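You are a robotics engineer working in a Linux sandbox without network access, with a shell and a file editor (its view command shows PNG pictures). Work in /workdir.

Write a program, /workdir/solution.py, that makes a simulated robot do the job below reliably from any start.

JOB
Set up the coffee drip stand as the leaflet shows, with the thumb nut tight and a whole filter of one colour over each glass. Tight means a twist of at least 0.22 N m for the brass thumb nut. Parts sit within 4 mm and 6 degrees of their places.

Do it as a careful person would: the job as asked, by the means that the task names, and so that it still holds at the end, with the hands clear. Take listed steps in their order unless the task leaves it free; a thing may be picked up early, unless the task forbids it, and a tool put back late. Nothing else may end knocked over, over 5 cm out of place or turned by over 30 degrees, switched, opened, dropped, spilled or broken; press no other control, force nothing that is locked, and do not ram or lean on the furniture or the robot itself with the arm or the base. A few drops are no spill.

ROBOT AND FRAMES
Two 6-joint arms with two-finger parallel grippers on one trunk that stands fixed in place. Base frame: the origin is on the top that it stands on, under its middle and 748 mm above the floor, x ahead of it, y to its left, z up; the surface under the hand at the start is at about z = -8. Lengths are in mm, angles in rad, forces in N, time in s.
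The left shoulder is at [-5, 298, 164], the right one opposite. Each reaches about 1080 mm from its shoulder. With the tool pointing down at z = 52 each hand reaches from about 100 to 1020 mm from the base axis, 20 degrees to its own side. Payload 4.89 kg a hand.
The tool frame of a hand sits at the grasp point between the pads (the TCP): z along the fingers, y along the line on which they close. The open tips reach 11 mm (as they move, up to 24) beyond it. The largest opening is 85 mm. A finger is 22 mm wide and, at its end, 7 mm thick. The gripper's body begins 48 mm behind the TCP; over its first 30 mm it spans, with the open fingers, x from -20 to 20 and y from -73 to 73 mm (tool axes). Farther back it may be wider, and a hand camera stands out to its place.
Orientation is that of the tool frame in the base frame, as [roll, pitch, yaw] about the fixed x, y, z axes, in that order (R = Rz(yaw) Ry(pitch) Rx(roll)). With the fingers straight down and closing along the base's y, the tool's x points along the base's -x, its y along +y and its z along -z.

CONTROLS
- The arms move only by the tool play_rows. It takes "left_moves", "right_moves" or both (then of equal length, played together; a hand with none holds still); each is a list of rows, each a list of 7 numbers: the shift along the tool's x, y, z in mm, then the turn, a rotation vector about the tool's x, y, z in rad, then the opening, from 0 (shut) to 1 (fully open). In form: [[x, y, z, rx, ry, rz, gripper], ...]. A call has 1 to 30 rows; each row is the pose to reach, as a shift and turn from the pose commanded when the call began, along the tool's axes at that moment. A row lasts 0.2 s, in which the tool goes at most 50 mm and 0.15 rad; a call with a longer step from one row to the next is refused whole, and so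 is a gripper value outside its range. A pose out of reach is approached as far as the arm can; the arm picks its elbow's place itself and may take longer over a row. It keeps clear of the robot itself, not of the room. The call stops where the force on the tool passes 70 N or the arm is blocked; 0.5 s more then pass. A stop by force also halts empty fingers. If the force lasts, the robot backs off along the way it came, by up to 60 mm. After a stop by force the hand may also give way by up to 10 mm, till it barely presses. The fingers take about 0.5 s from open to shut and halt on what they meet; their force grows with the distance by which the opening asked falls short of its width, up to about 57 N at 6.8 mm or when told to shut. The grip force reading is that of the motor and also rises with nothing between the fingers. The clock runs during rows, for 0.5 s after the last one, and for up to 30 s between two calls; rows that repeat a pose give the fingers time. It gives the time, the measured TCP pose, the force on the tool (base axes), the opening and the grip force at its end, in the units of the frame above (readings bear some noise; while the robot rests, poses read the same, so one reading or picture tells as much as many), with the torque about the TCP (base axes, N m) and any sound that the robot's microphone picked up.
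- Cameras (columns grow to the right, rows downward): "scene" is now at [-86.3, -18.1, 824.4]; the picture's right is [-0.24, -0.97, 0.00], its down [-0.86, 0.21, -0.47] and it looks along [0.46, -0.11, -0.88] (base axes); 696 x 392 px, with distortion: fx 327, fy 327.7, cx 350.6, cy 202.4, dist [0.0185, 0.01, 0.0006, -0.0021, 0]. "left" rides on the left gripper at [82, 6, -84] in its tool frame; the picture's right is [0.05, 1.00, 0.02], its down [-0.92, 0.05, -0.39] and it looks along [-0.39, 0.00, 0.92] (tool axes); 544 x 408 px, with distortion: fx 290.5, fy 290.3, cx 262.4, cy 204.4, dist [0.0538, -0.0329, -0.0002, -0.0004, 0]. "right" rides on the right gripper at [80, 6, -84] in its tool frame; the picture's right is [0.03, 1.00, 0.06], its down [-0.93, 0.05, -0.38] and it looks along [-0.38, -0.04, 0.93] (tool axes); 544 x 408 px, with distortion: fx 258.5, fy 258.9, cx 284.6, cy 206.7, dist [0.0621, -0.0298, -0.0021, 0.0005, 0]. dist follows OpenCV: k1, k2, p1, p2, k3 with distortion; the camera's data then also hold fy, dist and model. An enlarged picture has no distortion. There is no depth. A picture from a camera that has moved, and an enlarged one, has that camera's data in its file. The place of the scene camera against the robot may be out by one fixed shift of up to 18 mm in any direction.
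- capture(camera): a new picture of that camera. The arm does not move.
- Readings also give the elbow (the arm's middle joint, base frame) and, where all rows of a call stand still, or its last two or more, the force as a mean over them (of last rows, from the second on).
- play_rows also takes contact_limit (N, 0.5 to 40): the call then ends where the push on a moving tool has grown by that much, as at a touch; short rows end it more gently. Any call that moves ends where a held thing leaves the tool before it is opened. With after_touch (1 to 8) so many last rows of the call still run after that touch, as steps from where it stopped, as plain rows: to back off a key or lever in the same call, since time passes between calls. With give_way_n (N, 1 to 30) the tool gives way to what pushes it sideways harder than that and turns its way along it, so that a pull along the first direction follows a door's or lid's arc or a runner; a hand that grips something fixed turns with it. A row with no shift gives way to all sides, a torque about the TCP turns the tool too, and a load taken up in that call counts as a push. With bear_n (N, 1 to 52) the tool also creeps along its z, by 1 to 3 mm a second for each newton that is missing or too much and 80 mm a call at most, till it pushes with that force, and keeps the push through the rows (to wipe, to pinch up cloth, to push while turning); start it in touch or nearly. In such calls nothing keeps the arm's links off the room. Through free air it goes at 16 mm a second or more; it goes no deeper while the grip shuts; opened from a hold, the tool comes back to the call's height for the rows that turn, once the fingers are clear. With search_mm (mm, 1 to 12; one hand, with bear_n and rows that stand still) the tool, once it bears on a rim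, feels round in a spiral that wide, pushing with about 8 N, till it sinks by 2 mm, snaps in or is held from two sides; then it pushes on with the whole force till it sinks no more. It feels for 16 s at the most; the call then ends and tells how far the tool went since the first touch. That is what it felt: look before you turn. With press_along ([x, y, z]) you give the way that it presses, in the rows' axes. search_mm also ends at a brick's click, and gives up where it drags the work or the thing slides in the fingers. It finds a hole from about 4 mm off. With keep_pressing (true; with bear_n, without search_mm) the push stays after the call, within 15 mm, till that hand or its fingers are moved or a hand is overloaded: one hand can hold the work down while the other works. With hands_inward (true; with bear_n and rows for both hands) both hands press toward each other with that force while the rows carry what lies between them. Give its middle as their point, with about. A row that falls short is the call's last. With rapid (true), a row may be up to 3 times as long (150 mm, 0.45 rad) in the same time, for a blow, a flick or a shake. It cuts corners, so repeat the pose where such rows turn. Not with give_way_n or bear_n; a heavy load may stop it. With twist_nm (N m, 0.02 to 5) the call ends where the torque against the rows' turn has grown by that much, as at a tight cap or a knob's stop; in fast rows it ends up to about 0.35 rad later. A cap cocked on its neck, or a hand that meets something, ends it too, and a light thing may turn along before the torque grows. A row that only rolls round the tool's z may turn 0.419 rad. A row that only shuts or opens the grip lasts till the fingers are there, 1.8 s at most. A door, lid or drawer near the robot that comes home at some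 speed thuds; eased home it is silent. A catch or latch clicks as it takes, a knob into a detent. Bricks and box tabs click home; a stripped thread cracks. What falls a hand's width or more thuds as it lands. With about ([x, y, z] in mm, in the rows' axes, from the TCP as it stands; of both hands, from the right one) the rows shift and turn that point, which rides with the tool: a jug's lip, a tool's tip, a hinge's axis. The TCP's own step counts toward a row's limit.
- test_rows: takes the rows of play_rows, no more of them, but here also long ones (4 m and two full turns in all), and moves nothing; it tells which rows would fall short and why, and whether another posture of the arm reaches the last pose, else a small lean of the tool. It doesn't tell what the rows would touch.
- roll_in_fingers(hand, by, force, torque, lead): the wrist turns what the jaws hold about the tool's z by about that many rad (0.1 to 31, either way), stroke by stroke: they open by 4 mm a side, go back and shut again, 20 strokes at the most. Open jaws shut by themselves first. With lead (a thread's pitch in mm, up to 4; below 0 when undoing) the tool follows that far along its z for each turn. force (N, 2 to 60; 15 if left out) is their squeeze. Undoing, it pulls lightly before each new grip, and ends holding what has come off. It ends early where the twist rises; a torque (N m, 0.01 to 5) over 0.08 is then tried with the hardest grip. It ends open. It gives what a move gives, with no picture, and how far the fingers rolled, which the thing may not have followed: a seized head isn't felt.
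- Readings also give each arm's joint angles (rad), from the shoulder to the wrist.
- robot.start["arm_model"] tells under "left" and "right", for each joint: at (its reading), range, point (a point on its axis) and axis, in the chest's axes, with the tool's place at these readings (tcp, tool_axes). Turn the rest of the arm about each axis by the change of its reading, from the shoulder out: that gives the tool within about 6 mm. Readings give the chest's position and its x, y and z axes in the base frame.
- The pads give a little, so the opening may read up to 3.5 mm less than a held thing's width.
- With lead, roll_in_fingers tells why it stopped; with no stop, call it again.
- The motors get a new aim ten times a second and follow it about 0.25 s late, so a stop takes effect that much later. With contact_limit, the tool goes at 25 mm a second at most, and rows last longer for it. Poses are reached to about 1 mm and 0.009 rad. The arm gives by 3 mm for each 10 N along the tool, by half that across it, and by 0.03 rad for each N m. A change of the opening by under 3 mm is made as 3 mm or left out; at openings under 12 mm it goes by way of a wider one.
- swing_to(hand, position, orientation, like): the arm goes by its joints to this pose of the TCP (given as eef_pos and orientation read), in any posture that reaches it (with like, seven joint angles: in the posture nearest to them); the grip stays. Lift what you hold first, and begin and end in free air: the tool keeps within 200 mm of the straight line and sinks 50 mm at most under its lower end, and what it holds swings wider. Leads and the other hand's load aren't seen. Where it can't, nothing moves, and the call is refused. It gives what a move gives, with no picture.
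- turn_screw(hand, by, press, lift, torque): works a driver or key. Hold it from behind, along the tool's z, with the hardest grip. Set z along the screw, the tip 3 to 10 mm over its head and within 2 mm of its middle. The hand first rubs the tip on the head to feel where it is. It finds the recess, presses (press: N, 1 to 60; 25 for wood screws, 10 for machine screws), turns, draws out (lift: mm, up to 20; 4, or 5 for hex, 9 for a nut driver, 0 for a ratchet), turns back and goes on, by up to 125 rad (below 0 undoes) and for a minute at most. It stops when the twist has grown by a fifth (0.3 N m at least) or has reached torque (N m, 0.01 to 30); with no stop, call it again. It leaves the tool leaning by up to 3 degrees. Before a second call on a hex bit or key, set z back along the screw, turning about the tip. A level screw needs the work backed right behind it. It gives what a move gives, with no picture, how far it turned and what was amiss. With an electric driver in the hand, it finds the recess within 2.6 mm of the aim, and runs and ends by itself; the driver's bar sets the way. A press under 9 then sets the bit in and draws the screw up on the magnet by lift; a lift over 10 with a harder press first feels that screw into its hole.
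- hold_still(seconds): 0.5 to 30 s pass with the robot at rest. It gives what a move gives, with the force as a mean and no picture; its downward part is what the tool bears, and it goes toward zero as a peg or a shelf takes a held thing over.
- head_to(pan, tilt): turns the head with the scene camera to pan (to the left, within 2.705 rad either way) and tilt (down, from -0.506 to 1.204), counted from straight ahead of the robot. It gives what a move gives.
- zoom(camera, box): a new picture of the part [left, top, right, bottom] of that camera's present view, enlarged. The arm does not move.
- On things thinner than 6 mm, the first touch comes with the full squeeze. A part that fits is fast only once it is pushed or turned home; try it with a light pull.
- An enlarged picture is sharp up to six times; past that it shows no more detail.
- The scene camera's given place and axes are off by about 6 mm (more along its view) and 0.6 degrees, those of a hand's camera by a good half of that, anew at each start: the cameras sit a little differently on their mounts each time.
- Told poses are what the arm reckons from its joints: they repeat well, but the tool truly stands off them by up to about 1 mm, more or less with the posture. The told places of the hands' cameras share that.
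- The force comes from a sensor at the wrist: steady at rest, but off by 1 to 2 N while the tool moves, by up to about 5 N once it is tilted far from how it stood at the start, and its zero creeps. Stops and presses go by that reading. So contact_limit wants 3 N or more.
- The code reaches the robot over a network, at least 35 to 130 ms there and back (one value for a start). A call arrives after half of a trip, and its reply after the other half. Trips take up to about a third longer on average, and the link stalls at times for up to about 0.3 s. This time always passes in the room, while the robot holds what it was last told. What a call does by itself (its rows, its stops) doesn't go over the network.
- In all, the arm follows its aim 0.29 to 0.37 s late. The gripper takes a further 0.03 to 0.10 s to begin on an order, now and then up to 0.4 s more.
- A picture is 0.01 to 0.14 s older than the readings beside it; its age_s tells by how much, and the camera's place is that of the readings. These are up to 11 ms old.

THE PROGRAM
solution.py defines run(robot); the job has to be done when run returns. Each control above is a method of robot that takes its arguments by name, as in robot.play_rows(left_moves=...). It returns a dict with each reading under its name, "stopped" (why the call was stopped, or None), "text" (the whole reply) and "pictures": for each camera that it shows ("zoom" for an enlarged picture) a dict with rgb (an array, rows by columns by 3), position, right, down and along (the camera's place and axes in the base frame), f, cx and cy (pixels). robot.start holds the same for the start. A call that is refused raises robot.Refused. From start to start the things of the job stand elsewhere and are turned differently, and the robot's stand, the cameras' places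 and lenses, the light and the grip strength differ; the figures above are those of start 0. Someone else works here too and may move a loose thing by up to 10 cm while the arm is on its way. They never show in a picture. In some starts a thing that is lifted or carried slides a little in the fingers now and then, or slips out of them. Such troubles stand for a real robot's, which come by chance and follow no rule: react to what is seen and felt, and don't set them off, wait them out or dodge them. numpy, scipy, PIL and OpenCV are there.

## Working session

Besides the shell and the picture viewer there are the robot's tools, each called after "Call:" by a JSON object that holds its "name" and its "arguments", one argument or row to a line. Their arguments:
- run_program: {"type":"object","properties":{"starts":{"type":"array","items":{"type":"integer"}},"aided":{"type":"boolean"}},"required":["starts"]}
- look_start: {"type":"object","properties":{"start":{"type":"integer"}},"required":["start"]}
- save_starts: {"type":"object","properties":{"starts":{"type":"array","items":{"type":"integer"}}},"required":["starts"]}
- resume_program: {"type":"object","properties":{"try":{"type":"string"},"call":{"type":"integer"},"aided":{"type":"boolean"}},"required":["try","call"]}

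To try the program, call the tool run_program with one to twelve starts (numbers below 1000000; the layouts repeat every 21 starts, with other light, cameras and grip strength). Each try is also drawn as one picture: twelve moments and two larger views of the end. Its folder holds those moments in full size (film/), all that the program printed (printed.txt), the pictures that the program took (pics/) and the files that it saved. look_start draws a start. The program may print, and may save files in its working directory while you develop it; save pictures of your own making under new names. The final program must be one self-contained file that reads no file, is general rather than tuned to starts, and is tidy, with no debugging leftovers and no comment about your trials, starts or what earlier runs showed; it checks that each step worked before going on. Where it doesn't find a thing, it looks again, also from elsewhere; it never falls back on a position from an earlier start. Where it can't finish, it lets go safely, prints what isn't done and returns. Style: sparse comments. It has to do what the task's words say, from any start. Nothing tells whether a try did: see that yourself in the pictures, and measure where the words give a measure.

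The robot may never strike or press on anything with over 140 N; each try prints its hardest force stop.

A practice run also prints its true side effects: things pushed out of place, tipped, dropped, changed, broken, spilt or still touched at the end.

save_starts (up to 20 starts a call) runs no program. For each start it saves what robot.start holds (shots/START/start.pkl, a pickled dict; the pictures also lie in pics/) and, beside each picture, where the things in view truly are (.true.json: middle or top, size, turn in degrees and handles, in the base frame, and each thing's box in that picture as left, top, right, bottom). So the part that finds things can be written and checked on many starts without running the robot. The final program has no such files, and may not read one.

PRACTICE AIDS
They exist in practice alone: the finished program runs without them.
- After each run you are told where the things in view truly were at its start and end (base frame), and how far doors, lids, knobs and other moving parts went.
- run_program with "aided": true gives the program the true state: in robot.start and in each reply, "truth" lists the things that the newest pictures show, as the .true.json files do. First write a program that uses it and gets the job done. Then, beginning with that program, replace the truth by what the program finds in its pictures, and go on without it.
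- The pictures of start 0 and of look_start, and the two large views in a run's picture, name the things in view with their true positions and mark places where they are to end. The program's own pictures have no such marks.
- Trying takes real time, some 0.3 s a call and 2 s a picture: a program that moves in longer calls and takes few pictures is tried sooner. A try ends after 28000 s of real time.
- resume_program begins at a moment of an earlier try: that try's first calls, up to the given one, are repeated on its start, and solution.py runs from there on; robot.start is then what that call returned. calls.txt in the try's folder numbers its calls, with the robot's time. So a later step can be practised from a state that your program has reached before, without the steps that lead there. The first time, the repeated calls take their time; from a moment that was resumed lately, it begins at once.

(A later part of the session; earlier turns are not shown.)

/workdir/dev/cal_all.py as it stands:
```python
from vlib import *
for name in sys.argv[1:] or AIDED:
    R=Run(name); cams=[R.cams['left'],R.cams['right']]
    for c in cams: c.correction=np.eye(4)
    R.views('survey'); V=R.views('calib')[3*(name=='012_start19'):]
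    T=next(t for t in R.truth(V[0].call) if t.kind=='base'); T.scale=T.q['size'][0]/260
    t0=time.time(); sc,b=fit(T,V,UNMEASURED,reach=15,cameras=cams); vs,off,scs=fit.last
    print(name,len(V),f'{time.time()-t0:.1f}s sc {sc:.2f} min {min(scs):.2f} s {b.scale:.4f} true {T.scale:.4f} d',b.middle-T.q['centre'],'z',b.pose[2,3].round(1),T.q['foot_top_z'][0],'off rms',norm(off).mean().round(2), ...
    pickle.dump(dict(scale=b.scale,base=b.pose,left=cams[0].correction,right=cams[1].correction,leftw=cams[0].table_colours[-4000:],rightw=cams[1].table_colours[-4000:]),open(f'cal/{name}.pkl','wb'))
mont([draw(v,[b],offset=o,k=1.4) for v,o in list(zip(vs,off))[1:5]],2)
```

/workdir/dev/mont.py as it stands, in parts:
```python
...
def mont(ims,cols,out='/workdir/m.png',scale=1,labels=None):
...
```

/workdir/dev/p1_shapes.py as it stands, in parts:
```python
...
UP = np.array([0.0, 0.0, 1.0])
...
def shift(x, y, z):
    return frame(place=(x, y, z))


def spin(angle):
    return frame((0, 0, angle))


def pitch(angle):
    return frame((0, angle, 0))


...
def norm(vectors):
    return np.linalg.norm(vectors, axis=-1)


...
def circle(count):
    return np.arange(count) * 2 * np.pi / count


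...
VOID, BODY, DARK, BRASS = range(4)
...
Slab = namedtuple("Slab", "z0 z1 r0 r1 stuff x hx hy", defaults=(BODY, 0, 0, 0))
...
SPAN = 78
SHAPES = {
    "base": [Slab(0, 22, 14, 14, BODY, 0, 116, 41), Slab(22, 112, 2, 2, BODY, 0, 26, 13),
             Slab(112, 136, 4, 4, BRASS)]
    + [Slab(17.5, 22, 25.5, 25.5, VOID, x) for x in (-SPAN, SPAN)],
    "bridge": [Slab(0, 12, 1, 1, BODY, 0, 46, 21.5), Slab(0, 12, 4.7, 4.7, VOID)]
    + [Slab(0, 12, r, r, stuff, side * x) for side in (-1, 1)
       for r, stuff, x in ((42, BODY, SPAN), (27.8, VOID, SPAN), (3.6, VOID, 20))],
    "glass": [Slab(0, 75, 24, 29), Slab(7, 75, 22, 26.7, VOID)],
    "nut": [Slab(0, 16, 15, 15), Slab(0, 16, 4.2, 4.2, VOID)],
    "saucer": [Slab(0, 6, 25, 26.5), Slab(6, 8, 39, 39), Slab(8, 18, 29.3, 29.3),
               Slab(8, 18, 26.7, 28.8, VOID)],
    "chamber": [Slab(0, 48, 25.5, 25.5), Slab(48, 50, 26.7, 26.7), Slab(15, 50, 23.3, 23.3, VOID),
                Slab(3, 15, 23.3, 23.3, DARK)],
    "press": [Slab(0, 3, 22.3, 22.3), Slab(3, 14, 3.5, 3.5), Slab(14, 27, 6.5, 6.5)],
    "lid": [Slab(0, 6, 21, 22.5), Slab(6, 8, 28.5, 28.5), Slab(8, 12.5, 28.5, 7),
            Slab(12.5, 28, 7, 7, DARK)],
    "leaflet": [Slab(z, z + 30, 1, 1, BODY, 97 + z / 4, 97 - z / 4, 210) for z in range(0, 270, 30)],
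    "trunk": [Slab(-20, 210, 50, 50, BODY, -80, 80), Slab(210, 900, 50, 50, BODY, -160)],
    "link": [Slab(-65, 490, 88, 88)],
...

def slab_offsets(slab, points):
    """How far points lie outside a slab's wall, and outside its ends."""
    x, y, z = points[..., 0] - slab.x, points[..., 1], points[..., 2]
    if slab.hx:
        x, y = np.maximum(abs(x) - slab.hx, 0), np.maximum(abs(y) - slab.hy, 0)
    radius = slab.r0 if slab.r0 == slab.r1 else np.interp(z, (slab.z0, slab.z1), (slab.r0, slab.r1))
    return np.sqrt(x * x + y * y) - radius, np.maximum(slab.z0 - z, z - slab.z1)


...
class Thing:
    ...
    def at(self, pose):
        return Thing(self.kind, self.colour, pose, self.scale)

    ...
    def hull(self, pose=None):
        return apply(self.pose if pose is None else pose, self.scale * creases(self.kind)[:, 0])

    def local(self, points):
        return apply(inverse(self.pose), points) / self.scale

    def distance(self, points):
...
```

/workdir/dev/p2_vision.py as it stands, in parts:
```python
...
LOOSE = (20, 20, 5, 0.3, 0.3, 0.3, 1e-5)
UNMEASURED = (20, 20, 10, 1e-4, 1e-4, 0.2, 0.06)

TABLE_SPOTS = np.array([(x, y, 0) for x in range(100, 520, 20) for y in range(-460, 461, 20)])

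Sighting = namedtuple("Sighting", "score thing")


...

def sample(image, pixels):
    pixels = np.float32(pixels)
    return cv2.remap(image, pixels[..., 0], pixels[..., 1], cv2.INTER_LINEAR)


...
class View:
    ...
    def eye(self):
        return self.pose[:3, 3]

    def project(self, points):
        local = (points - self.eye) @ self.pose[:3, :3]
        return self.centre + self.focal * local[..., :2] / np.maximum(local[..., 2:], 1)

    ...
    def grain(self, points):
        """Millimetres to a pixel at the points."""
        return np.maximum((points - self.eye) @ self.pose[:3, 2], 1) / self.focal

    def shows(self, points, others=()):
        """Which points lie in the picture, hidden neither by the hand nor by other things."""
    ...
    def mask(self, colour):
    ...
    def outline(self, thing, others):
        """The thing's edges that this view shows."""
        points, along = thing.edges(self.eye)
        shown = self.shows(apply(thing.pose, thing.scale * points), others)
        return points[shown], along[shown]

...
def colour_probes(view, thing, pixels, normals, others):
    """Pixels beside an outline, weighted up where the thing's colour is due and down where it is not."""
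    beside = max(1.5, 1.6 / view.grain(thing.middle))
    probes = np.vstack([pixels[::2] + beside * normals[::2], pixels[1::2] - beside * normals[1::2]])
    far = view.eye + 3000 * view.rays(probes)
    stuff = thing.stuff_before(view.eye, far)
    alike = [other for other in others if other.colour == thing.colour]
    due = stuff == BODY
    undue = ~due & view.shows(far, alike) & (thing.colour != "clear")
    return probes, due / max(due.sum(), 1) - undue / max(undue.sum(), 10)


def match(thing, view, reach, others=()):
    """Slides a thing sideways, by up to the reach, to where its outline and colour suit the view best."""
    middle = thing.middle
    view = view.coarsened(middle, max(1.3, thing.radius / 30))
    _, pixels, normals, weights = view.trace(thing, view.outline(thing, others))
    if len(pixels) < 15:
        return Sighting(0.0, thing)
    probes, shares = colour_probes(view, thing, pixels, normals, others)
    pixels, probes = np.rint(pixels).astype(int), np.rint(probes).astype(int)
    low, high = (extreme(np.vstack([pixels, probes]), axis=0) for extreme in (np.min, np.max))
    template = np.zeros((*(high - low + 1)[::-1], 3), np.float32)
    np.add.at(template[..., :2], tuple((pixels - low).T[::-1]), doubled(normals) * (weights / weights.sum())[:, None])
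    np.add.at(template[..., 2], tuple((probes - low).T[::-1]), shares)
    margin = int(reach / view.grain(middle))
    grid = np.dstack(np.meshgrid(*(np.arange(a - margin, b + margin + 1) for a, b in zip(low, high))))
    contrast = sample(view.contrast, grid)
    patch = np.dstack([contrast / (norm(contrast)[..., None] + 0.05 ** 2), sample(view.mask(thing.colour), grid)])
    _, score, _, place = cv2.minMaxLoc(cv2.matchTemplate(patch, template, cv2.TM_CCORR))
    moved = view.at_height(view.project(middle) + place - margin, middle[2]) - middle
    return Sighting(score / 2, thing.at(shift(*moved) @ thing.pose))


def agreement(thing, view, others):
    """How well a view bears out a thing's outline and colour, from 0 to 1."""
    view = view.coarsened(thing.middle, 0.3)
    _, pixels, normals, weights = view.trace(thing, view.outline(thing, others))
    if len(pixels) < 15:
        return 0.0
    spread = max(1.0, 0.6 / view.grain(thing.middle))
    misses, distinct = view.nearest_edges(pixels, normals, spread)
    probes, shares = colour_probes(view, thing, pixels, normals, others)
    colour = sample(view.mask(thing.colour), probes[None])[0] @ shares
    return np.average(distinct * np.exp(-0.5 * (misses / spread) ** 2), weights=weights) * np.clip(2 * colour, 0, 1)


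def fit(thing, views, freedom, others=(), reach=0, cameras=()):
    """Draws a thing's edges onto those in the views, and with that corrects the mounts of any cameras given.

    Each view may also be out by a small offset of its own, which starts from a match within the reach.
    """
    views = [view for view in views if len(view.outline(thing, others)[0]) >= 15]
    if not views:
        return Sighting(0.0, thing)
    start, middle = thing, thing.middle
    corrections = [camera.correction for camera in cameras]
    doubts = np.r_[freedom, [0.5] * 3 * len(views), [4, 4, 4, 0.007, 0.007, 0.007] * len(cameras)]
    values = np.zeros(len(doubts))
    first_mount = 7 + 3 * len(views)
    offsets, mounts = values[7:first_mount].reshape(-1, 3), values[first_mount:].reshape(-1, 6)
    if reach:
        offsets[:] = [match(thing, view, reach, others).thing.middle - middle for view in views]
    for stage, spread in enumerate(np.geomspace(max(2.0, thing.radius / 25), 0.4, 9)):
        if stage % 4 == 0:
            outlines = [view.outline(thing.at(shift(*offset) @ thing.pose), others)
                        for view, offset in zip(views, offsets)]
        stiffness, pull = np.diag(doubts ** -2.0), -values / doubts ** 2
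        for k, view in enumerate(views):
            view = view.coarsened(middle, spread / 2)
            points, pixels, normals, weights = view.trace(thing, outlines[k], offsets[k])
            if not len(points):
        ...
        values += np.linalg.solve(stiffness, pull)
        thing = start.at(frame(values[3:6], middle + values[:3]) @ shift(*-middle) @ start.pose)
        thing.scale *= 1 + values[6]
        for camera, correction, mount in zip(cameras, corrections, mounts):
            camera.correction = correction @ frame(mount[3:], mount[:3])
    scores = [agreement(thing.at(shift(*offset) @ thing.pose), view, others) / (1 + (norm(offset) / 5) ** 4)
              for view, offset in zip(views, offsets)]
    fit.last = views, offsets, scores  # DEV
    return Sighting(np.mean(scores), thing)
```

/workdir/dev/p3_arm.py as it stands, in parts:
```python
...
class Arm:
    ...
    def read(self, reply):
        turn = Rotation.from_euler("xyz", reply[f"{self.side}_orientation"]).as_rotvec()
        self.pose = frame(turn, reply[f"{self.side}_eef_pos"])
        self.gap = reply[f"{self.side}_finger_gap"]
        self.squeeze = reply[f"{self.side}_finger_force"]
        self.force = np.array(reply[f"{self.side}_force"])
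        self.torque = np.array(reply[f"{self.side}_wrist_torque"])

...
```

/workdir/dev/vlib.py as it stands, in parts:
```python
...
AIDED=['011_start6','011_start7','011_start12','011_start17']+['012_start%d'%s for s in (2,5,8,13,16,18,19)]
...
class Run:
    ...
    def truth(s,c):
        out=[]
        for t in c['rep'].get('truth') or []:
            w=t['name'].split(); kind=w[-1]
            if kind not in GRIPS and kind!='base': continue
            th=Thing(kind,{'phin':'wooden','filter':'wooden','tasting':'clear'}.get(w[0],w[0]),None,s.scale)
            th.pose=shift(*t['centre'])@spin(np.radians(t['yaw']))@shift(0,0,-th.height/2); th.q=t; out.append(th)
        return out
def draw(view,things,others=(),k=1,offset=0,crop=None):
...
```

View /workdir/m.png

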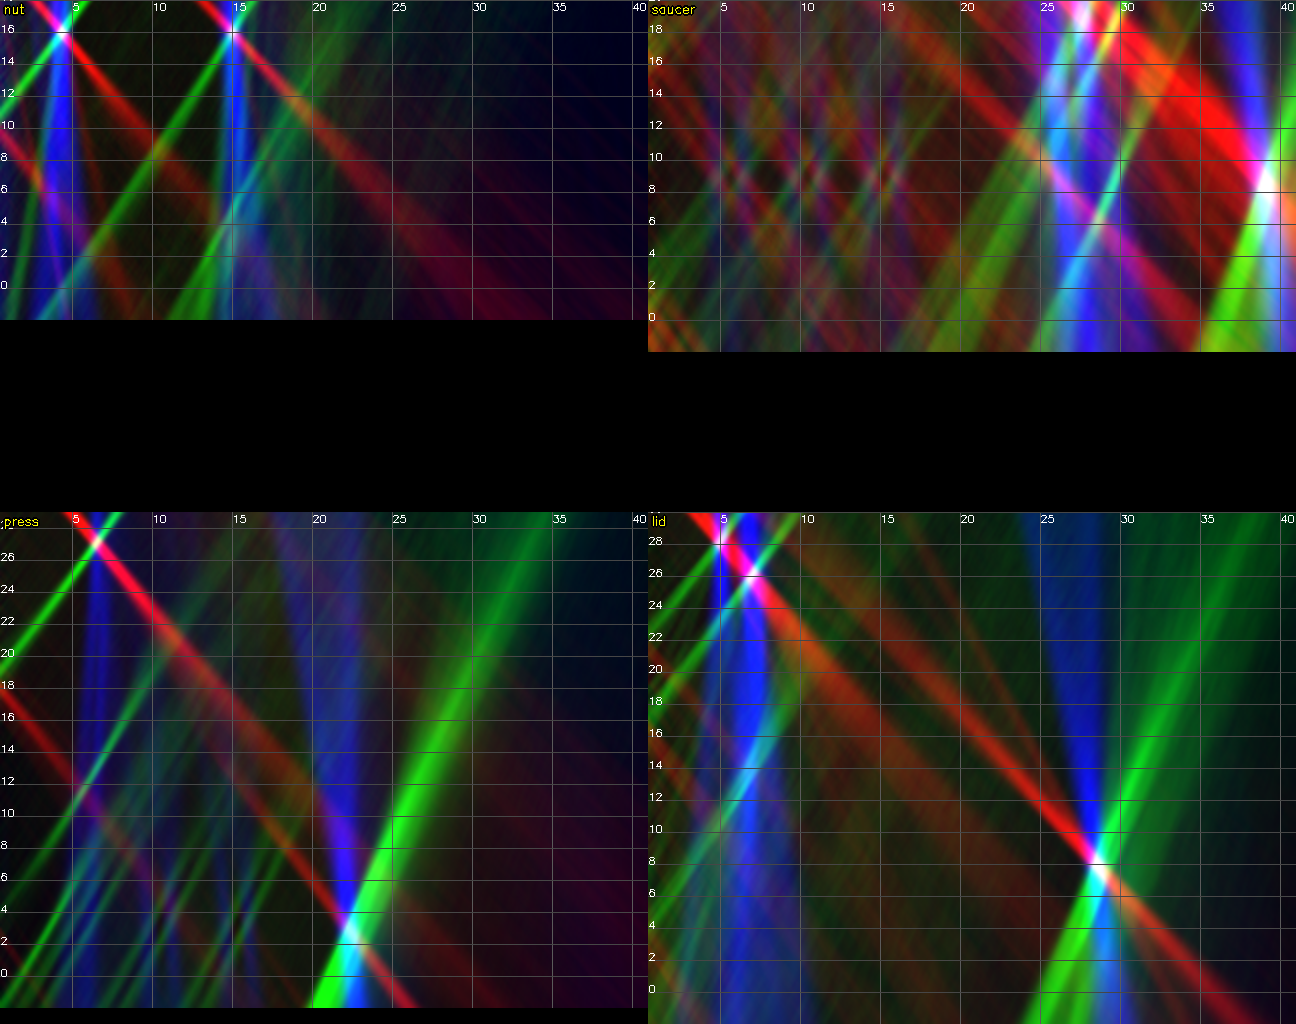

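```bash
cd /workdir/dev; python3 - <<'E'
s=open('p1_shapes.py').read()
a=s.index('SHAPES = {'); b=s.index('    "leaflet"')
s=s[:a]+'''SHAPES = {
    "base": [Slab(0, 22, 13, 13, BODY, 0, 117, 42), Slab(22, 111.5, 2, 2, BODY, 0, 25.8, 13),
             Slab(111.5, 135.5, 3.8, 3.8, BRASS)]
    + [slab for side in (-1, 1) for slab in (Slab(17, 22, 25.6, 25.6, VOID, side * SPAN),
                                             Slab(16, 17, 25.6, 25.6, DARK, side * SPAN))],
    "bridge": [Slab(0, 12, 1, 1, BODY, 0, 46, 21), Slab(0, 12, 4.5, 4.5, VOID)]
    + [Slab(0, 12, r, r, stuff, side * x) for side in (-1, 1)
       for r, stuff, x in ((41.8, BODY, SPAN), (28, VOID, SPAN), (3.4, VOID, 20))],
    "glass": [Slab(0, 75, 24, 29), Slab(7, 75, 21.7, 26.4, VOID)],
    "nut": [Slab(0, 4.5, 8, 8), Slab(4.5, 16, 14.9, 14.9), Slab(0, 16, 4.2, 4.2, VOID)],
    "saucer": [Slab(0, 6, 25, 26.5), Slab(6, 8, 39, 39), Slab(8, 18, 29.3, 29.3),
               Slab(8, 14, 26.3, 26.3, VOID), Slab(14, 18, 26.3, 27.7, VOID)],
    "chamber": [Slab(0, 49, 25.5, 25.5), Slab(49, 50, 26.7, 26.7), Slab(15, 50, 23.3, 23.3, VOID),
                Slab(3, 15, 23.3, 23.3, DARK)],
    "press": [Slab(0, 1.3, 20, 22.3), Slab(1.3, 3, 22.3, 22.3), Slab(3, 13, 3.5, 3.5), Slab(13, 27, 6.5, 6.5)],
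    "lid": [Slab(0, 6, 21, 22.5), Slab(6, 8, 28.5, 28.5), Slab(8, 13.5, 28.5, 7),
            Slab(13.5, 26, 7, 7, DARK), Slab(26, 28, 7, 5, DARK)],
'''+s[b:]
open('p1_shapes.py','w').write(s)
E
python3 cal_all.py | cut -c1-110; python3 shapes_fit.py 1 | grep -v "^('b"
```

```text
011_start6 12 0.7s sc 0.75 min 0.66 s 0.9521 true 0.9577 d [ 0.65 -0.4   0.  ] z -5.5 -6.0 off rms 0.32 [-2.  
011_start7 12 0.6s sc 0.78 min 0.70 s 0.9860 true 0.9846 d [0.6  0.07 0.47] z -5.3 -6.0 off rms 0.39 [ 1.  -0.
011_start12 12 0.6s sc 0.81 min 0.75 s 0.9425 true 0.9423 d [0.53 0.46 0.38] z -8.5 -9.0 off rms 0.65 [-1.1  1
011_start17 8 0.4s sc 0.78 min 0.69 s 0.9209 true 0.9231 d [-0.32 -0.46 -0.02] z -0.4 -1.0 off rms 0.23 [ 1.7 
012_start2 12 0.7s sc 0.77 min 0.68 s 1.0101 true 1.0115 d [-0.01  0.35  0.35] z -7.1 -8.0 off rms 0.47 [-1.9 
012_start5 12 0.7s sc 0.80 min 0.74 s 1.0185 true 1.0154 d [0.17 0.52 0.06] z -4.9 -5.0 off rms 0.34 [ 3.1  3.
012_start8 12 0.6s sc 0.78 min 0.72 s 0.9418 true 0.9423 d [-0.17 -0.01 -0.03] z -8.8 -9.0 off rms 0.53 [-2.  
012_start13 12 0.6s sc 0.78 min 0.70 s 1.0303 true 1.0308 d [-0.04  0.43 -0.23] z -6.0 -6.0 off rms 0.41 [ 3.5
012_start16 12 0.7s sc 0.77 min 0.70 s 0.9196 true 0.9231 d [-0.09 -1.07  0.07] z -3.2 -4.0 off rms 0.45 [ -1.
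012_start18 12 0.7s sc 0.80 min 0.74 s 1.0045 true 1.0077 d [-1.28 -0.36  0.25] z -7.8 -9.0 off rms 0.33 [ 1.9
012_start19 9 0.5s sc 0.74 min 0.59 s 0.9959 true 0.9923 d [0.19 0.8  0.42] z -5.1 -6.0 off rms 0.34 [ 0.4  4.
('glass', 0, 0, 24, '') 349 dr,dz [0.31 0.91] seen 0.85
('glass', 0, 75, 29, '') 1656 dr,dz [-0.    0.04] seen 0.83
('glass', 0, 7, 21.7, '') 582 dr,dz [-0.12  0.76] seen 0.73
('glass', 0, 75, 26.4, '') 1431 dr,dz [-0.2   0.12] seen 0.9
('nut', 0, 4.5, 14.9, '') 244 dr,dz [-0.07  0.06] seen 0.74
('nut', 0, 16, 14.9, '') 600 dr,dz [-0.01 -0.03] seen 0.95
('nut', 0, 0, 4.2, '') 58 dr,dz [ 0.03 -0.22] seen 0.77
('nut', 0, 16, 4.2, '') 180 dr,dz [0.04 0.03] seen 0.97
('saucer', 0, 6, 39, '') 765 dr,dz [-0.02  1.49] seen 0.91
('saucer', 0, 8, 39, '') 2001 dr,dz [-0.01 -0.07] seen 0.9
('saucer', 0, 8, 29.3, '') 457 dr,dz [ 0.15 -0.09] seen 0.67
('saucer', 0, 18, 29.3, '') 1575 dr,dz [0.19 0.  ] seen 0.48
('saucer', 0, 8, 26.3, '') 1109 dr,dz [ 0.1  -0.13] seen 0.81
('saucer', 0, 18, 27.7, '') 1446 dr,dz [-0.11  0.07] seen 0.89
('chamber', 0, 0, 25.5, '') 570 dr,dz [-0.    0.76] seen 0.78
('chamber', 0, 49, 26.7, '') 1221 dr,dz [0.08 0.91] seen 0.93
('chamber', 0, 50, 26.7, '') 2150 dr,dz [ 0.07 -0.12] seen 0.96
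('chamber', 0, 15, 23.3, '') 4480 dr,dz [ 0.05 -0.27] seen 0.58
('chamber', 0, 50, 23.3, '') 1830 dr,dz [-0.02  0.  ] seen 0.99
('press', 0, 1.3, 22.3, '') 4780 dr,dz [0.02 0.56] seen 0.94
('press', 0, 3, 22.3, '') 1668 dr,dz [-0.   -0.24] seen 0.96
('press', 0, 3, 3.5, '') 101 dr,dz [-0.06 -0.18] seen 0.72
('press', 0, 13, 6.5, '') 249 dr,dz [-0.03 -0.15] seen 0.74
('press', 0, 27, 6.5, '') 468 dr,dz [ 0.01 -0.08] seen 0.73
('lid', 0, 6, 28.5, '') 959 dr,dz [0.   0.96] seen 0.94
('lid', 0, 8, 28.5, '') 7336 dr,dz [ 0.01 -0.07] seen 0.95
('lid', 0, 13.5, 7, '') 988 dr,dz [-0.26  0.5 ] seen 0.81
('lid', 0, 26, 7, '') 1872 dr,dz [-0.1  -0.05] seen 0.92
('lid', 0, 28, 5, '') 312 dr,dz [0.02 0.13] seen 0.81
base 11 [0.74 0.75 0.78]
glass 10 [0.79 0.8  0.85]
glass d 10 [-0.43  0.06 -0.97  0.28] [0.59 0.3  0.34 0.09] [1.08 0.51 1.67 0.43]
bridge 6 [0.67 0.75 0.85]
bridge d 6 [-0.13  0.18  0.11  0.21] [0.44 0.48 0.52 0.07] [1.04 0.76 0.84 0.36]
nut 5 [0.69 0.78 0.92]
nut d 5 [-0.02  0.33 -0.95  0.97] [0.57 0.46 0.66 0.24] [0.74 0.95 2.08 1.4 ]
saucer 11 [0.59 0.73 0.78]
saucer d 11 [-0.2   0.3  -0.1   0.39] [0.51 0.42 0.84 0.54] [0.99 1.08 2.24 1.64]
chamber 14 [0.76 0.77 0.82]
chamber d 14 [-0.08  0.06 -0.25  0.4 ] [0.48 0.45 0.66 0.1 ] [0.89 0.93 2.05 0.56]
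press 13 [0.86 0.88 0.89]
press d 13 [-0.23  0.11 -0.73  0.21] [0.56 0.43 0.54 0.15] [1.08 1.04 2.   0.51]
lid 13 [0.85 0.85 0.9 ]
lid d 13 [-0.46  0.05 -0.34  0.15] [0.48 0.28 0.56 0.13] [1.27 0.56 1.03 0.48]Traceback (most recent call last):
  File "/workdir/dev/shapes_fit.py", line 38, in <module>
    mont(sum(ims.values(),[]),4)
    ~~~~^^^^^^^^^^^^^^^^^^^^^^^^
  File "/workdir/dev/mont.py", line 6, in mont
    h=max(i.shape[0] for i in ims);w=max(i.shape[1] for i in ims)
ValueError: max() iterable argument is empty
```

```bash
cd /workdir/dev; python3 - <<'E'
s=open('p1_shapes.py').read()
s=s.replace("Slab(7, 75, 21.7, 26.4, VOID)","Slab(7.5, 75, 21.6, 26.2, VOID)").replace("Slab(0, 75, 24, 29)","Slab(0, 75, 24.1, 28.9)")
s=s.replace("Slab(0, 6, 25, 26.5), Slab(6, 8, 39, 39), Slab(8, 18, 29.3, 29.3)","Slab(0, 7, 25, 26.5), Slab(7, 8, 39, 39), Slab(8, 18, 29.5, 29.5)")
s=s.replace("Slab(0, 49, 25.5, 25.5), Slab(49, 50, 26.7, 26.7)","Slab(0, 49, 25.4, 25.5), Slab(49, 50, 26.7, 26.7)")
s=s.replace("Slab(0, 1.3, 20, 22.3), Slab(1.3, 3, 22.3, 22.3)","Slab(0, 1.5, 20, 22.2), Slab(1.5, 2.7, 22.2, 22.2)").replace("Slab(3, 13, 3.5","Slab(2.7, 13, 3.5")
s=s.replace("Slab(0, 6, 21, 22.5), Slab(6, 8, 28.5, 28.5)","Slab(0, 7, 21, 22.5), Slab(7, 8, 28.5, 28.5)")
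s=s.replace('''

def slab_offsets''','''
# Tilts in degrees at which a toppled part comes to rest.
TOPPLED = {"glass": (86, 180), "bridge": (), "nut": (90,), "saucer": (180,), "chamber": (89, 180),
           "press": (123,), "lid": (140,)}


def slab_offsets''',1)
s=s.replace('''    def local(self''','''    def resting(self, tilt):
        """Its poses on a floor at z = 0 with a tilt in degrees, for all headings that look different."""
        headings = circle(16) if tilt % 180 else circle(32)[:16] if SHAPES[self.kind][0].hx else [0]
        pose = pitch(np.radians(tilt)) @ shift(0, 0, -self.height / 2)
        return [shift(0, 0, -self.hull(pose)[:, 2].min()) @ spin(heading) @ pose for heading in headings]

    def local(self''')
open('p1_shapes.py','w').write(s)
s=open('p2_vision.py').read()
s=s.replace("[4, 4, 4, 0.007","[4, 4, 7, 0.007")
s=s.replace("def match(thing, view, reach, others=()):","def match(thing, view, reach, others=(), taken=()):")
s=s.replace('''    _, score, _, place = cv2.minMaxLoc(cv2.matchTemplate(patch, template, cv2.TM_CCORR))
''','''    scores = cv2.matchTemplate(patch, template, cv2.TM_CCORR)
    for other in taken:
        centre = view.project(other.middle) - view.project(middle) + margin
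        cv2.circle(scores, [int(v) for v in centre], int(25 / view.grain(middle)), -1, cv2.FILLED)
    _, score, _, place = cv2.minMaxLoc(scores)
''')
s=s.replace('''    views = [view for view in views if len(view.outline(thing, others)[0]) >= 15]
    if not views:
        return Sighting(0.0, thing)
    start, middle = thing, thing.middle
''','''    start, middle = thing, thing.middle
    matches = {view: match(thing, view, reach, others) for view in views if view.shows(thing.hull()).mean() > 0.3}
    least = max([0.1] + [0.6 * found.score for found in matches.values()])
    views = [view for view, found in matches.items() if found.score > least]
    if not views:
        return Sighting(0.0, thing)
''')
s=s.replace('''    if reach:
        offsets[:] = [match(thing, view, reach, others).thing.middle - middle for view in views]
''','''    offsets[:] = [matches[view].thing.middle - middle for view in views]
''')
s=s.replace("others=(), reach=0, cameras=()","others=(), reach=6, cameras=()")
s+='''

def search(thing, views, spots, tilts, freedom, others, reach=8):
    """The best sighting of a thing that rests, at one of the tilts, within 55 mm of any of the spots."""
    stances = [pose for tilt in tilts for pose in thing.resting(tilt)]
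    screens = [other for other in others if other.kind in ("leaflet", "base")]
    matches = []
    for view in views:
        for spot in spots[view.shows(spots)]:
            around = view.project(spot + patch_of(55, 6) + thing.height / 2 * UP)
            if sample(view.mask(thing.colour), around[None]).sum() > min(thing.radius, 60) ** 2 / 60:
                matches += [match(thing.at(shift(*spot) @ pose), view, 55, screens, others) for pose in stances]
    tried = []
    for score, found in sorted(matches, key=lambda found: -found.score):
        if score > 0.25 and len(tried) < 5 and sum(norm(found.middle - t.middle) < 25 for t in tried) < 2:
            tried.append(found)
    sightings = [fit(found, views, freedom, screens, reach) for found in tried]
    search.last = len(matches), sightings  # DEV
    return max(sightings, key=lambda found: found.score, default=Sighting(0.0, thing))
'''
s=s.replace('''TABLE_SPOTS = np.array([(x, y, 0) for x in range(100, 520, 20) for y in range(-460, 461, 20)])

''','''TABLE_SPOTS = np.array([(x, y, 0) for x in range(100, 520, 20) for y in range(-460, 461, 20)])
SEARCH_SPOTS = np.array([(x, y, 0) for x in range(-60, 600, 100) for y in range(-750, 751, 100)])

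''')
s=s.replace('''def sample(image''','''def patch_of(reach, step):
    marks = np.arange(-reach, reach + 1, step)
    return np.array([(x, y, 0) for x in marks for y in marks])


def sample(image''')
open('p2_vision.py','w').write(s)
E
python3 cal_all.py >/dev/null; cat > t_search.py <<'E'
from vlib import *
def leaflet(R):
    q=next(t for c in R.C for t in c['rep'].get('truth') or [] if 'leaflet' in t['name'])
    return Thing('leaflet',pose=shift(*q['centre'][:2], q['foot_top_z'][0]) @ spin(np.radians(q['yaw'] + 90)) @ shift(-96, 0, 0))
if __name__=='__main__':
  for name in sys.argv[1:] or AIDED:
    R=Run(name); V=[v for v in R.views('survey') if v.camera.name!='scene']
    T=[t for v in V for t in R.truth(v.call)]
    cor={c:c.correction for c in R.cams.values()}
    for c in cor: c.correction=np.eye(4)
    known=[leaflet(R)]; out=[]; t00=time.time()
    for kind,col in [('base','wooden'),('bridge','wooden')]+[(k,c) for k in ('saucer','chamber','lid','press') for c in ('green','red')]+[('nut','brass')]+[('glass','clear')]*2:
        t0=time.time()
        if kind=='base':
            sc,t=search(Thing(kind,col),V,SEARCH_SPOTS[(SEARCH_SPOTS[:,0]>200)&(abs(SEARCH_SPOTS[:,1])<400)]-5*UP,[0],UNMEASURED,known,15)
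            for c in cor: c.correction=cor[c]
        else: sc,t=search(Thing(kind,col,None,R.scale),V,SEARCH_SPOTS+(R.base.pose[2,3]+3)*UP,[0],LOOSE,known)
        e=min(norm(x.middle-t.middle) for x in T if str(x)==str(t)) if t.pose is not None else 999
        wrong=max([s for s,y in search.last[1] if min(norm(x.middle-y.middle) for x in T if str(x)==str(t))>20],default=0)
        out.append(f'{kind[:3]} {sc:.2f}/{wrong:.2f} e{e:.0f}'+('!!' if e>5 else '')+(f' {time.time()-t0:.0f}s' if time.time()-t0>2 else ''))
        if t.pose is not None: known.append(t)
    print(name[4:],f'{time.time()-t00:.0f}s',' | '.join(out),flush=True)
E
python3 t_search.py
```

```text
start6 27s bas 0.67/0.28 e12!! 5s | bri 0.85/0.19 e1 8s | sau 0.72/0.46 e2 | sau 0.75/0.31 e2 | cha 0.78/0.45 e1 | cha 0.75/0.40 e1 | lid 0.89/0.15 e3 | lid 0.81/0.58 e2 | pre 0.86/0.00 e0 | pre 0.86/0.25 e1 | nut 0.80/0.25 e1 | gla 0.77/0.11 e1 3s | gla 0.74/0.19 e2 3s
start7 25s bas 0.67/0.31 e11!! 5s | bri 0.81/0.29 e1 7s | sau 0.75/0.29 e3 | sau 0.78/0.35 e1 | cha 0.58/0.27 e1 | cha 0.86/0.41 e0 | lid 0.82/0.21 e1 | lid 0.93/0.00 e1 | pre 0.81/0.00 e0 | pre 0.88/0.00 e1 | nut 0.77/0.17 e2 | gla 0.77/0.12 e2 3s | gla 0.70/0.21 e2 3s
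start12 21s bas 0.73/0.18 e3 4s | bri 0.83/0.63 e1 5s | sau 0.77/0.28 e1 | sau 0.75/0.31 e2 | cha 0.78/0.30 e0 | cha 0.81/0.36 e1 | lid 0.85/0.65 e0 | lid 0.87/0.22 e1 | pre 0.90/0.00 e1 | pre 0.87/0.00 e2 | nut 0.84/0.14 e2 | gla 0.74/0.26 e1 3s | gla 0.82/0.26 e1 3s
start17 25s bas 0.65/0.15 e2 6s | bri 0.82/0.44 e1 7s | sau 0.75/0.34 e1 | sau 0.75/0.32 e1 | cha 0.74/0.37 e1 | cha 0.82/0.36 e1 | lid 0.87/0.00 e2 | lid 0.83/0.34 e3 | pre 0.82/0.00 e1 | pre 0.78/0.03 e2 | nut 0.69/0.00 e1 | gla 0.83/0.19 e2 3s | gla 0.78/0.25 e2 3s
start2 25s bas 0.71/0.23 e9!! 5s | bri 0.83/0.40 e1 7s | sau 0.76/0.25 e1 | sau 0.69/0.27 e4 | cha 0.72/0.50 e1 | cha 0.84/0.39 e2 | lid 0.86/0.64 e5 | lid 0.83/0.49 e1 | pre 0.88/0.00 e1 | pre 0.86/0.00 e1 | nut 0.84/0.00 e1 | gla 0.75/0.23 e1 3s | gla 0.67/0.23 e2 3s
start5 28s bas 0.51/0.21 e6!! 7s | bri 0.85/0.54 e1 9s | sau 0.77/0.51 e1 | sau 0.80/0.48 e1 | cha 0.83/0.24 e0 | cha 0.84/0.49 e1 | lid 0.93/0.42 e1 | lid 0.88/0.28 e2 | pre 0.89/0.00 e1 | pre 0.90/0.24 e1 | nut 0.83/0.00 e1 | gla 0.76/0.30 e1 3s | gla 0.57/0.30 e5!! 3s
start8 27s bas 0.81/0.00 e5!! 6s | bri 0.77/0.47 e2 7s | sau 0.71/0.37 e2 | sau 0.69/0.33 e2 | cha 0.69/0.43 e2 | cha 0.69/0.43 e2 | lid 0.77/0.68 e1 | lid 0.78/0.36 e1 | pre 0.86/0.12 e2 | pre 0.75/0.18 e2 | nut 0.79/0.35 e3 | gla 0.81/0.29 e3 3s | gla 0.77/0.29 e2 3s
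start13 27s bas 0.68/0.00 e4 6s | bri 0.73/0.44 e2 7s | sau 0.58/0.34 e3 | sau 0.74/0.32 e2 | cha 0.71/0.50 e2 | cha 0.70/0.38 e2 | lid 0.85/0.36 e3 | lid 0.79/0.38 e2 | pre 0.83/0.55 e1 | pre 0.56/0.56 e288!! | nut 0.56/0.16 e3 | gla 0.81/0.14 e2 3s | gla 0.22/0.22 e354!! 3s
start16 23s bas 0.59/0.27 e2 4s | bri 0.79/0.28 e1 6s | sau 0.62/0.47 e4 | sau 0.72/0.26 e3 | cha 0.70/0.31 e1 | cha 0.73/0.35 e3 | lid 0.83/0.08 e2 | lid 0.84/0.40 e3 | pre 0.87/0.00 e1 | pre 0.85/0.08 e3 | nut 0.73/0.16 e3 | gla 0.77/0.18 e2 3s | gla 0.77/0.19 e2 3s
start18 25s bas 0.61/0.00 e7!! 5s | bri 0.82/0.00 e2 7s | sau 0.77/0.32 e1 | sau 0.65/0.39 e6!! | cha 0.75/0.33 e1 | cha 0.78/0.54 e2 | lid 0.90/0.76 e2 | lid 0.87/0.00 e2 | pre 0.88/0.01 e1 | pre 0.90/0.00 e2 | nut 0.25/0.15 e3 | gla 0.78/0.21 e2 3s | gla 0.66/0.21 e3 3s
start19 24s bas 0.63/0.32 e6!! 5s | bri 0.82/0.18 e1 6s | sau 0.63/0.43 e3 | sau 0.77/0.47 e1 | cha 0.73/0.32 e1 | cha 0.85/0.49 e1 | lid 0.90/0.53 e1 | lid 0.84/0.45 e1 | pre 0.92/0.03 e1 | pre 0.83/0.28 e1 | nut 0.72/0.53 e1 | gla 0.84/0.31 e1 3s | gla 0.73/0.31 e1 3s
```

```bash
cd /workdir/dev; python3 - <<'E'
s=open('p2_vision.py').read()
s=s.replace("    return Sighting(np.mean(scores), thing)","    return Sighting(np.mean(scores) / (1 + (values[2] / 18) ** 4), thing)")
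open('p2_vision.py','w').write(s)
s=open('t_search.py').read()
s=s.replace("if __name__=='__main__':\n","if __name__=='__main__':\n  ims=[];lb=[]\n")
s=s.replace("        if t.pose is not None: known","""        for s_,y in search.last[1]:
            bad=min(norm(x.middle-y.middle) for x in T if str(x)==str(t))>20
            if kind not in ('base','bridge') and ((bad and s_>.47) or (y is t and s_<.6)):
                fit(y,V,LOOSE,known[:2]); k=int(np.argmax(fit.last[2])); ims.append(draw(fit.last[0][k],[y],k=3,offset=fit.last[1][k],crop=210)); lb.append(f'{name[9:]} {kind} {"BAD" if bad else "ok"} {np.array(fit.last[2])}')
        if t.pose is not None: known""")
s+="  mont(ims[:28],7,labels=lb)\n"
open('t_search.py','w').write(s)
E
python3 t_search.py 012_start18 012_start19 012_start13 012_start5 012_start8 011_start7
```

```text
start18 22s bas 0.61/0.00 e6!! 5s | bri 0.82/0.00 e2 6s | sau 0.77/0.28 e1 | sau 0.65/0.35 e6!! | cha 0.75/0.33 e1 | cha 0.78/0.45 e2 | lid 0.90/0.76 e2 | lid 0.87/0.00 e2 | pre 0.88/0.01 e1 | pre 0.90/0.00 e2 | nut 0.25/0.16 e3 | gla 0.78/0.20 e2 3s | gla 0.66/0.20 e3 3s
start19 22s bas 0.63/0.31 e6!! 4s | bri 0.82/0.18 e1 5s | sau 0.63/0.43 e3 | sau 0.77/0.47 e1 | cha 0.73/0.31 e1 | cha 0.85/0.49 e1 | lid 0.90/0.53 e1 | lid 0.84/0.44 e1 | pre 0.92/0.03 e1 | pre 0.83/0.28 e1 | nut 0.72/0.53 e1 | gla 0.84/0.31 e1 3s | gla 0.73/0.31 e1 3s
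start13 27s bas 0.68/0.00 e4 6s | bri 0.73/0.43 e2 7s | sau 0.58/0.21 e3 | sau 0.67/0.32 e2 | cha 0.71/0.33 e2 | cha 0.70/0.38 e2 | lid 0.84/0.36 e3 | lid 0.78/0.37 e2 | pre 0.83/0.55 e1 | pre 0.56/0.56 e288!! | nut 0.56/0.16 e3 | gla 0.81/0.14 e2 3s | gla 0.22/0.22 e354!! 3s
start5 28s bas 0.51/0.21 e6!! 7s | bri 0.85/0.54 e1 9s | sau 0.77/0.49 e1 | sau 0.80/0.48 e1 | cha 0.83/0.24 e0 | cha 0.84/0.49 e1 | lid 0.93/0.42 e1 | lid 0.88/0.28 e2 | pre 0.89/0.00 e1 | pre 0.90/0.24 e1 | nut 0.83/0.00 e1 | gla 0.76/0.30 e1 3s | gla 0.57/0.30 e5!! 3s
start8 25s bas 0.81/0.00 e5!! 5s | bri 0.77/0.47 e2 6s | sau 0.71/0.34 e2 | sau 0.69/0.32 e2 | cha 0.69/0.43 e2 | cha 0.69/0.43 e2 | lid 0.77/0.68 e1 | lid 0.78/0.36 e1 | pre 0.86/0.12 e2 | pre 0.75/0.18 e2 | nut 0.79/0.35 e3 | gla 0.81/0.29 e3 3s | gla 0.77/0.29 e2 3s
start7 26s bas 0.61/0.24 e11!! 5s | bri 0.81/0.29 e1 8s | sau 0.74/0.27 e3 | sau 0.78/0.35 e1 | cha 0.58/0.27 e1 | cha 0.86/0.41 e0 | lid 0.82/0.21 e1 | lid 0.93/0.00 e1 | pre 0.81/0.00 e0 | pre 0.88/0.00 e1 | nut 0.77/0.17 e2 | gla 0.77/0.11 e2 3s | gla 0.70/0.21 e2 3s
```

View /workdir/m.png

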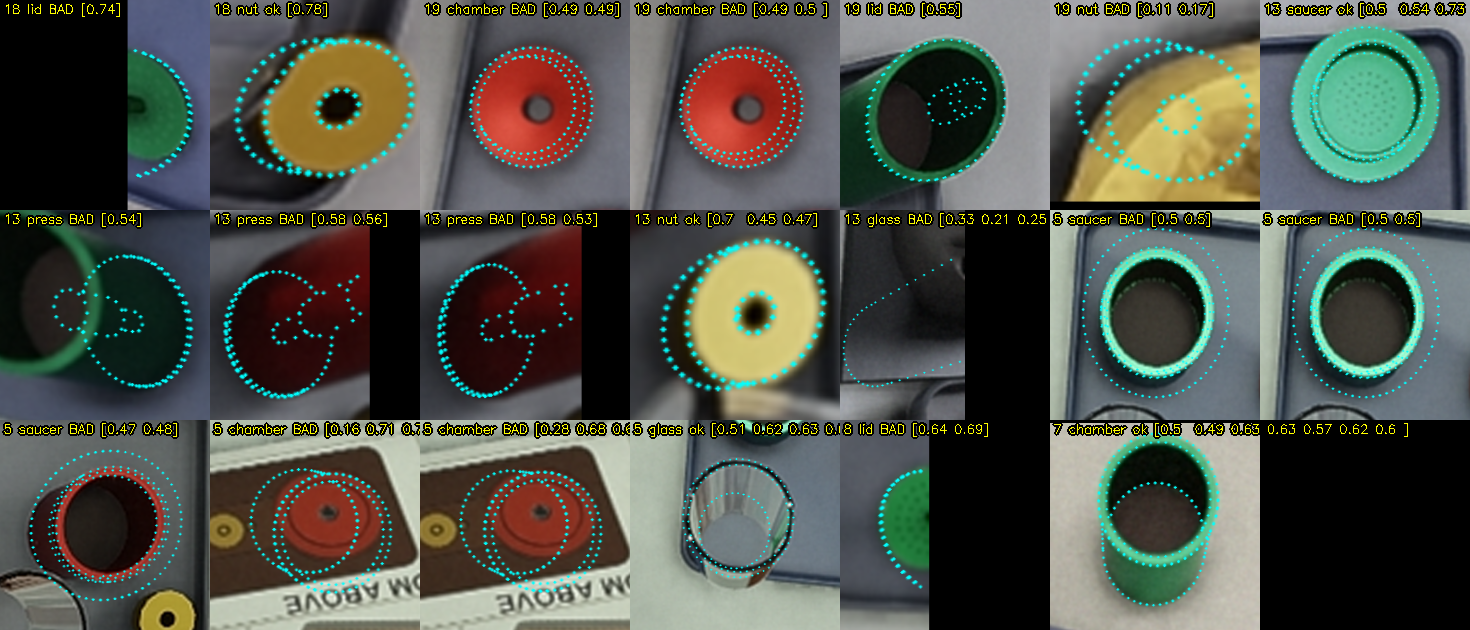

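```bash
cd /workdir/dev; python3 - <<'E'
s=open('p2_vision.py').read()
s=s.replace('''    due = stuff == BODY
    undue = ~due & view.shows(far, alike) & (thing.colour != "clear")
    return probes, due / max(due.sum(), 1) - undue / max(undue.sum(), 10)
''','''    due, dark = stuff == BODY, stuff == DARK
    outside = (stuff == VOID) & view.shows(far, alike) & (thing.colour != "clear")
    return probes, due / max(due.sum(), 1) - outside / max(outside.sum(), 10) - dark / max(2 * dark.sum(), 10)
''')
s=s.replace('''    return np.average(distinct * np.exp(-0.5 * (misses / spread) ** 2), weights=weights) * np.clip(2 * colour, 0, 1)
''','''    edges = np.average(distinct * np.exp(-0.5 * (misses / spread) ** 2), weights=weights)
    agreement.last = edges, colour  # DEV
    return edges * np.clip(1.5 * colour - 0.1, 0, 1)
''')
s=s.replace('''    sightings = [fit(found, views, freedom, screens, reach) for found in tried]
''','''    sightings = [fit(found, [view for view in views if view.shows(found.hull()).mean() > 0.8], freedom, screens, reach)
                 for found in tried]
    sightings = [found for found in sightings
                 if all(other.distance(found.thing.hull()).min() > -8 for other in others)]
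''')
open('p2_vision.py','w').write(s)
s=open('t_search.py').read()
s=s.replace("fit(y,V,LOOSE,known[:2]); k=int(np.argmax(fit.last[2]));","fit(y,[v for v in V if v.shows(y.hull()).mean()>.8],LOOSE,known[:2]); k=int(np.argmax(fit.last[2])); agreement(y,fit.last[0][k],[]);").replace('''{"BAD" if bad else "ok"} {np.array(fit.last[2])}''','''{"BAD" if bad else "ok"} {s_:.2f} {np.array(agreement.last)}''').replace("{kind} {","{kind[:3]} {").replace("s_>.47","s_>.4")
open('t_search.py','w').write(s)
E
python3 t_search.py | cut -c1-290
```

```text
start6 25s bas 0.45/0.08 e13!! 4s | bri 0.87/0.20 e1 7s | sau 0.60/0.33 e1 | sau 0.75/0.18 e2 | cha 0.43/0.21 e1 | cha 0.63/0.32 e1 | lid 0.74/0.00 e3 | lid 0.64/0.05 e2 | pre 0.75/0.00 e0 | pre 0.86/0.00 e1 | nut 0.80/0.10 e1 | gla 0.77/0.00 e1 3s | gla 0.74/0.18 e2 3s
start7 24s bas 0.65/0.15 e10!! 5s | bri 0.84/0.00 e2 7s | sau 0.72/0.18 e3 | sau 0.78/0.00 e1 | cha 0.50/0.28 e1 | cha 0.17/0.17 e665!! | lid 0.54/0.00 e1 | lid 0.00/0.00 e5 | pre 0.83/0.00 e1 | pre 0.88/0.00 e1 | nut 0.64/0.11 e2 | gla 0.77/0.16 e2 3s | gla 0.70/0.20 e2 3s
start12 21s bas 0.69/0.07 e3 4s | bri 0.83/0.00 e0 5s | sau 0.76/0.25 e1 | sau 0.73/0.17 e2 | cha 0.78/0.19 e1 | cha 0.79/0.28 e1 | lid 0.84/0.00 e2 | lid 0.79/0.00 e1 | pre 0.92/0.00 e1 | pre 0.85/0.00 e2 | nut 0.69/0.08 e2 | gla 0.80/0.26 e1 3s | gla 0.82/0.26 e1 3s
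start17 23s bas 0.70/0.07 e2 6s | bri 0.81/0.00 e2 7s | sau 0.63/0.19 e1 | sau 0.75/0.16 e1 | cha 0.38/0.17 e1 | cha 0.75/0.17 e1 | lid 0.73/0.00 e2 | lid 0.72/0.00 e2 | pre 0.82/0.00 e1 | pre 0.73/0.04 e2 | nut 0.47/0.00 e1 | gla 0.83/0.15 e3 3s | gla 0.75/0.25 e2 3s
start2 25s bas 0.71/0.11 e9!! 5s | bri 0.84/0.00 e1 8s | sau 0.76/0.27 e1 | sau 0.66/0.17 e7!! | cha 0.85/0.18 e3 | cha 0.81/0.20 e2 | lid 0.75/0.00 e5 | lid 0.70/0.00 e1 | pre 0.89/0.00 e1 | pre 0.85/0.00 e1 | nut 0.79/0.00 e1 | gla 0.75/0.23 e2 3s | gla 0.74/0.23 e1 3s
start5 27s bas 0.60/0.10 e5 7s | bri 0.85/0.00 e1 9s | sau 0.77/0.31 e1 | sau 0.80/0.34 e1 | cha 0.58/0.29 e0 | cha 0.67/0.33 e1 | lid 0.74/0.00 e1 | lid 0.78/0.00 e1 | pre 0.89/0.00 e1 | pre 0.90/0.13 e1 | nut 0.66/0.00 e1 | gla 0.76/0.21 e1 3s | gla 0.57/0.21 e5!! 3s
start8 24s bas 0.69/0.06 e3 5s | bri 0.78/0.16 e1 6s | sau 0.59/0.24 e2 | sau 0.65/0.21 e2 | cha 0.42/0.27 e2 | cha 0.60/0.15 e2 | lid 0.27/0.00 e1 | lid 0.45/0.00 e1 | pre 0.85/0.00 e1 | pre 0.75/0.00 e2 | nut 0.73/0.18 e3 | gla 0.81/0.25 e3 3s | gla 0.77/0.25 e2 3s
start13 25s bas 0.63/0.18 e4 5s | bri 0.71/0.30 e2 7s | sau 0.43/0.14 e2 | sau 0.67/0.30 e2 | cha 0.41/0.21 e2 | cha 0.53/0.16 e2 | lid 0.72/0.00 e3 | lid 0.50/0.00 e2 | pre 0.83/0.00 e1 | pre 0.12/0.10 e12!! | nut 0.38/0.09 e3 | gla 0.82/0.09 e2 3s | gla 0.19/0.19 e353!! 3s
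start16 18s bas 0.66/0.00 e10!! 3s | bri 0.80/0.00 e1 4s | sau 0.59/0.37 e4 | sau 0.72/0.16 e3 | cha 0.35/0.10 e1 | cha 0.67/0.18 e3 | lid 0.74/0.00 e2 | lid 0.74/0.00 e3 | pre 0.87/0.00 e1 | pre 0.87/0.00 e3 | nut 0.58/0.09 e3 | gla 0.81/0.11 e3 3s | gla 0.77/0.19 e2 3s
start18 20s bas 0.69/0.02 e8!! 4s | bri 0.85/0.00 e3 6s | sau 0.77/0.17 e1 | sau 0.62/0.22 e7!! | cha 0.63/0.12 e1 | cha 0.52/0.29 e2 | lid 0.80/0.00 e2 | lid 0.79/0.00 e2 | pre 0.89/0.00 e2 | pre 0.90/0.00 e2 | nut 0.18/0.08 e3 | gla 0.78/0.12 e2 3s | gla 0.66/0.00 e3 3s
start19 20s bas 0.75/0.10 e6!! 4s | bri 0.83/0.00 e1 5s | sau 0.63/0.32 e6!! | sau 0.77/0.35 e1 | cha 0.50/0.14 e1 | cha 0.80/0.31 e1 | lid 0.82/0.00 e1 | lid 0.78/0.00 e1 | pre 0.92/0.00 e1 | pre 0.81/0.16 e1 | nut 0.64/0.07 e1 | gla 0.84/0.25 e1 3s | gla 0.75/0.25 e2 3s
```

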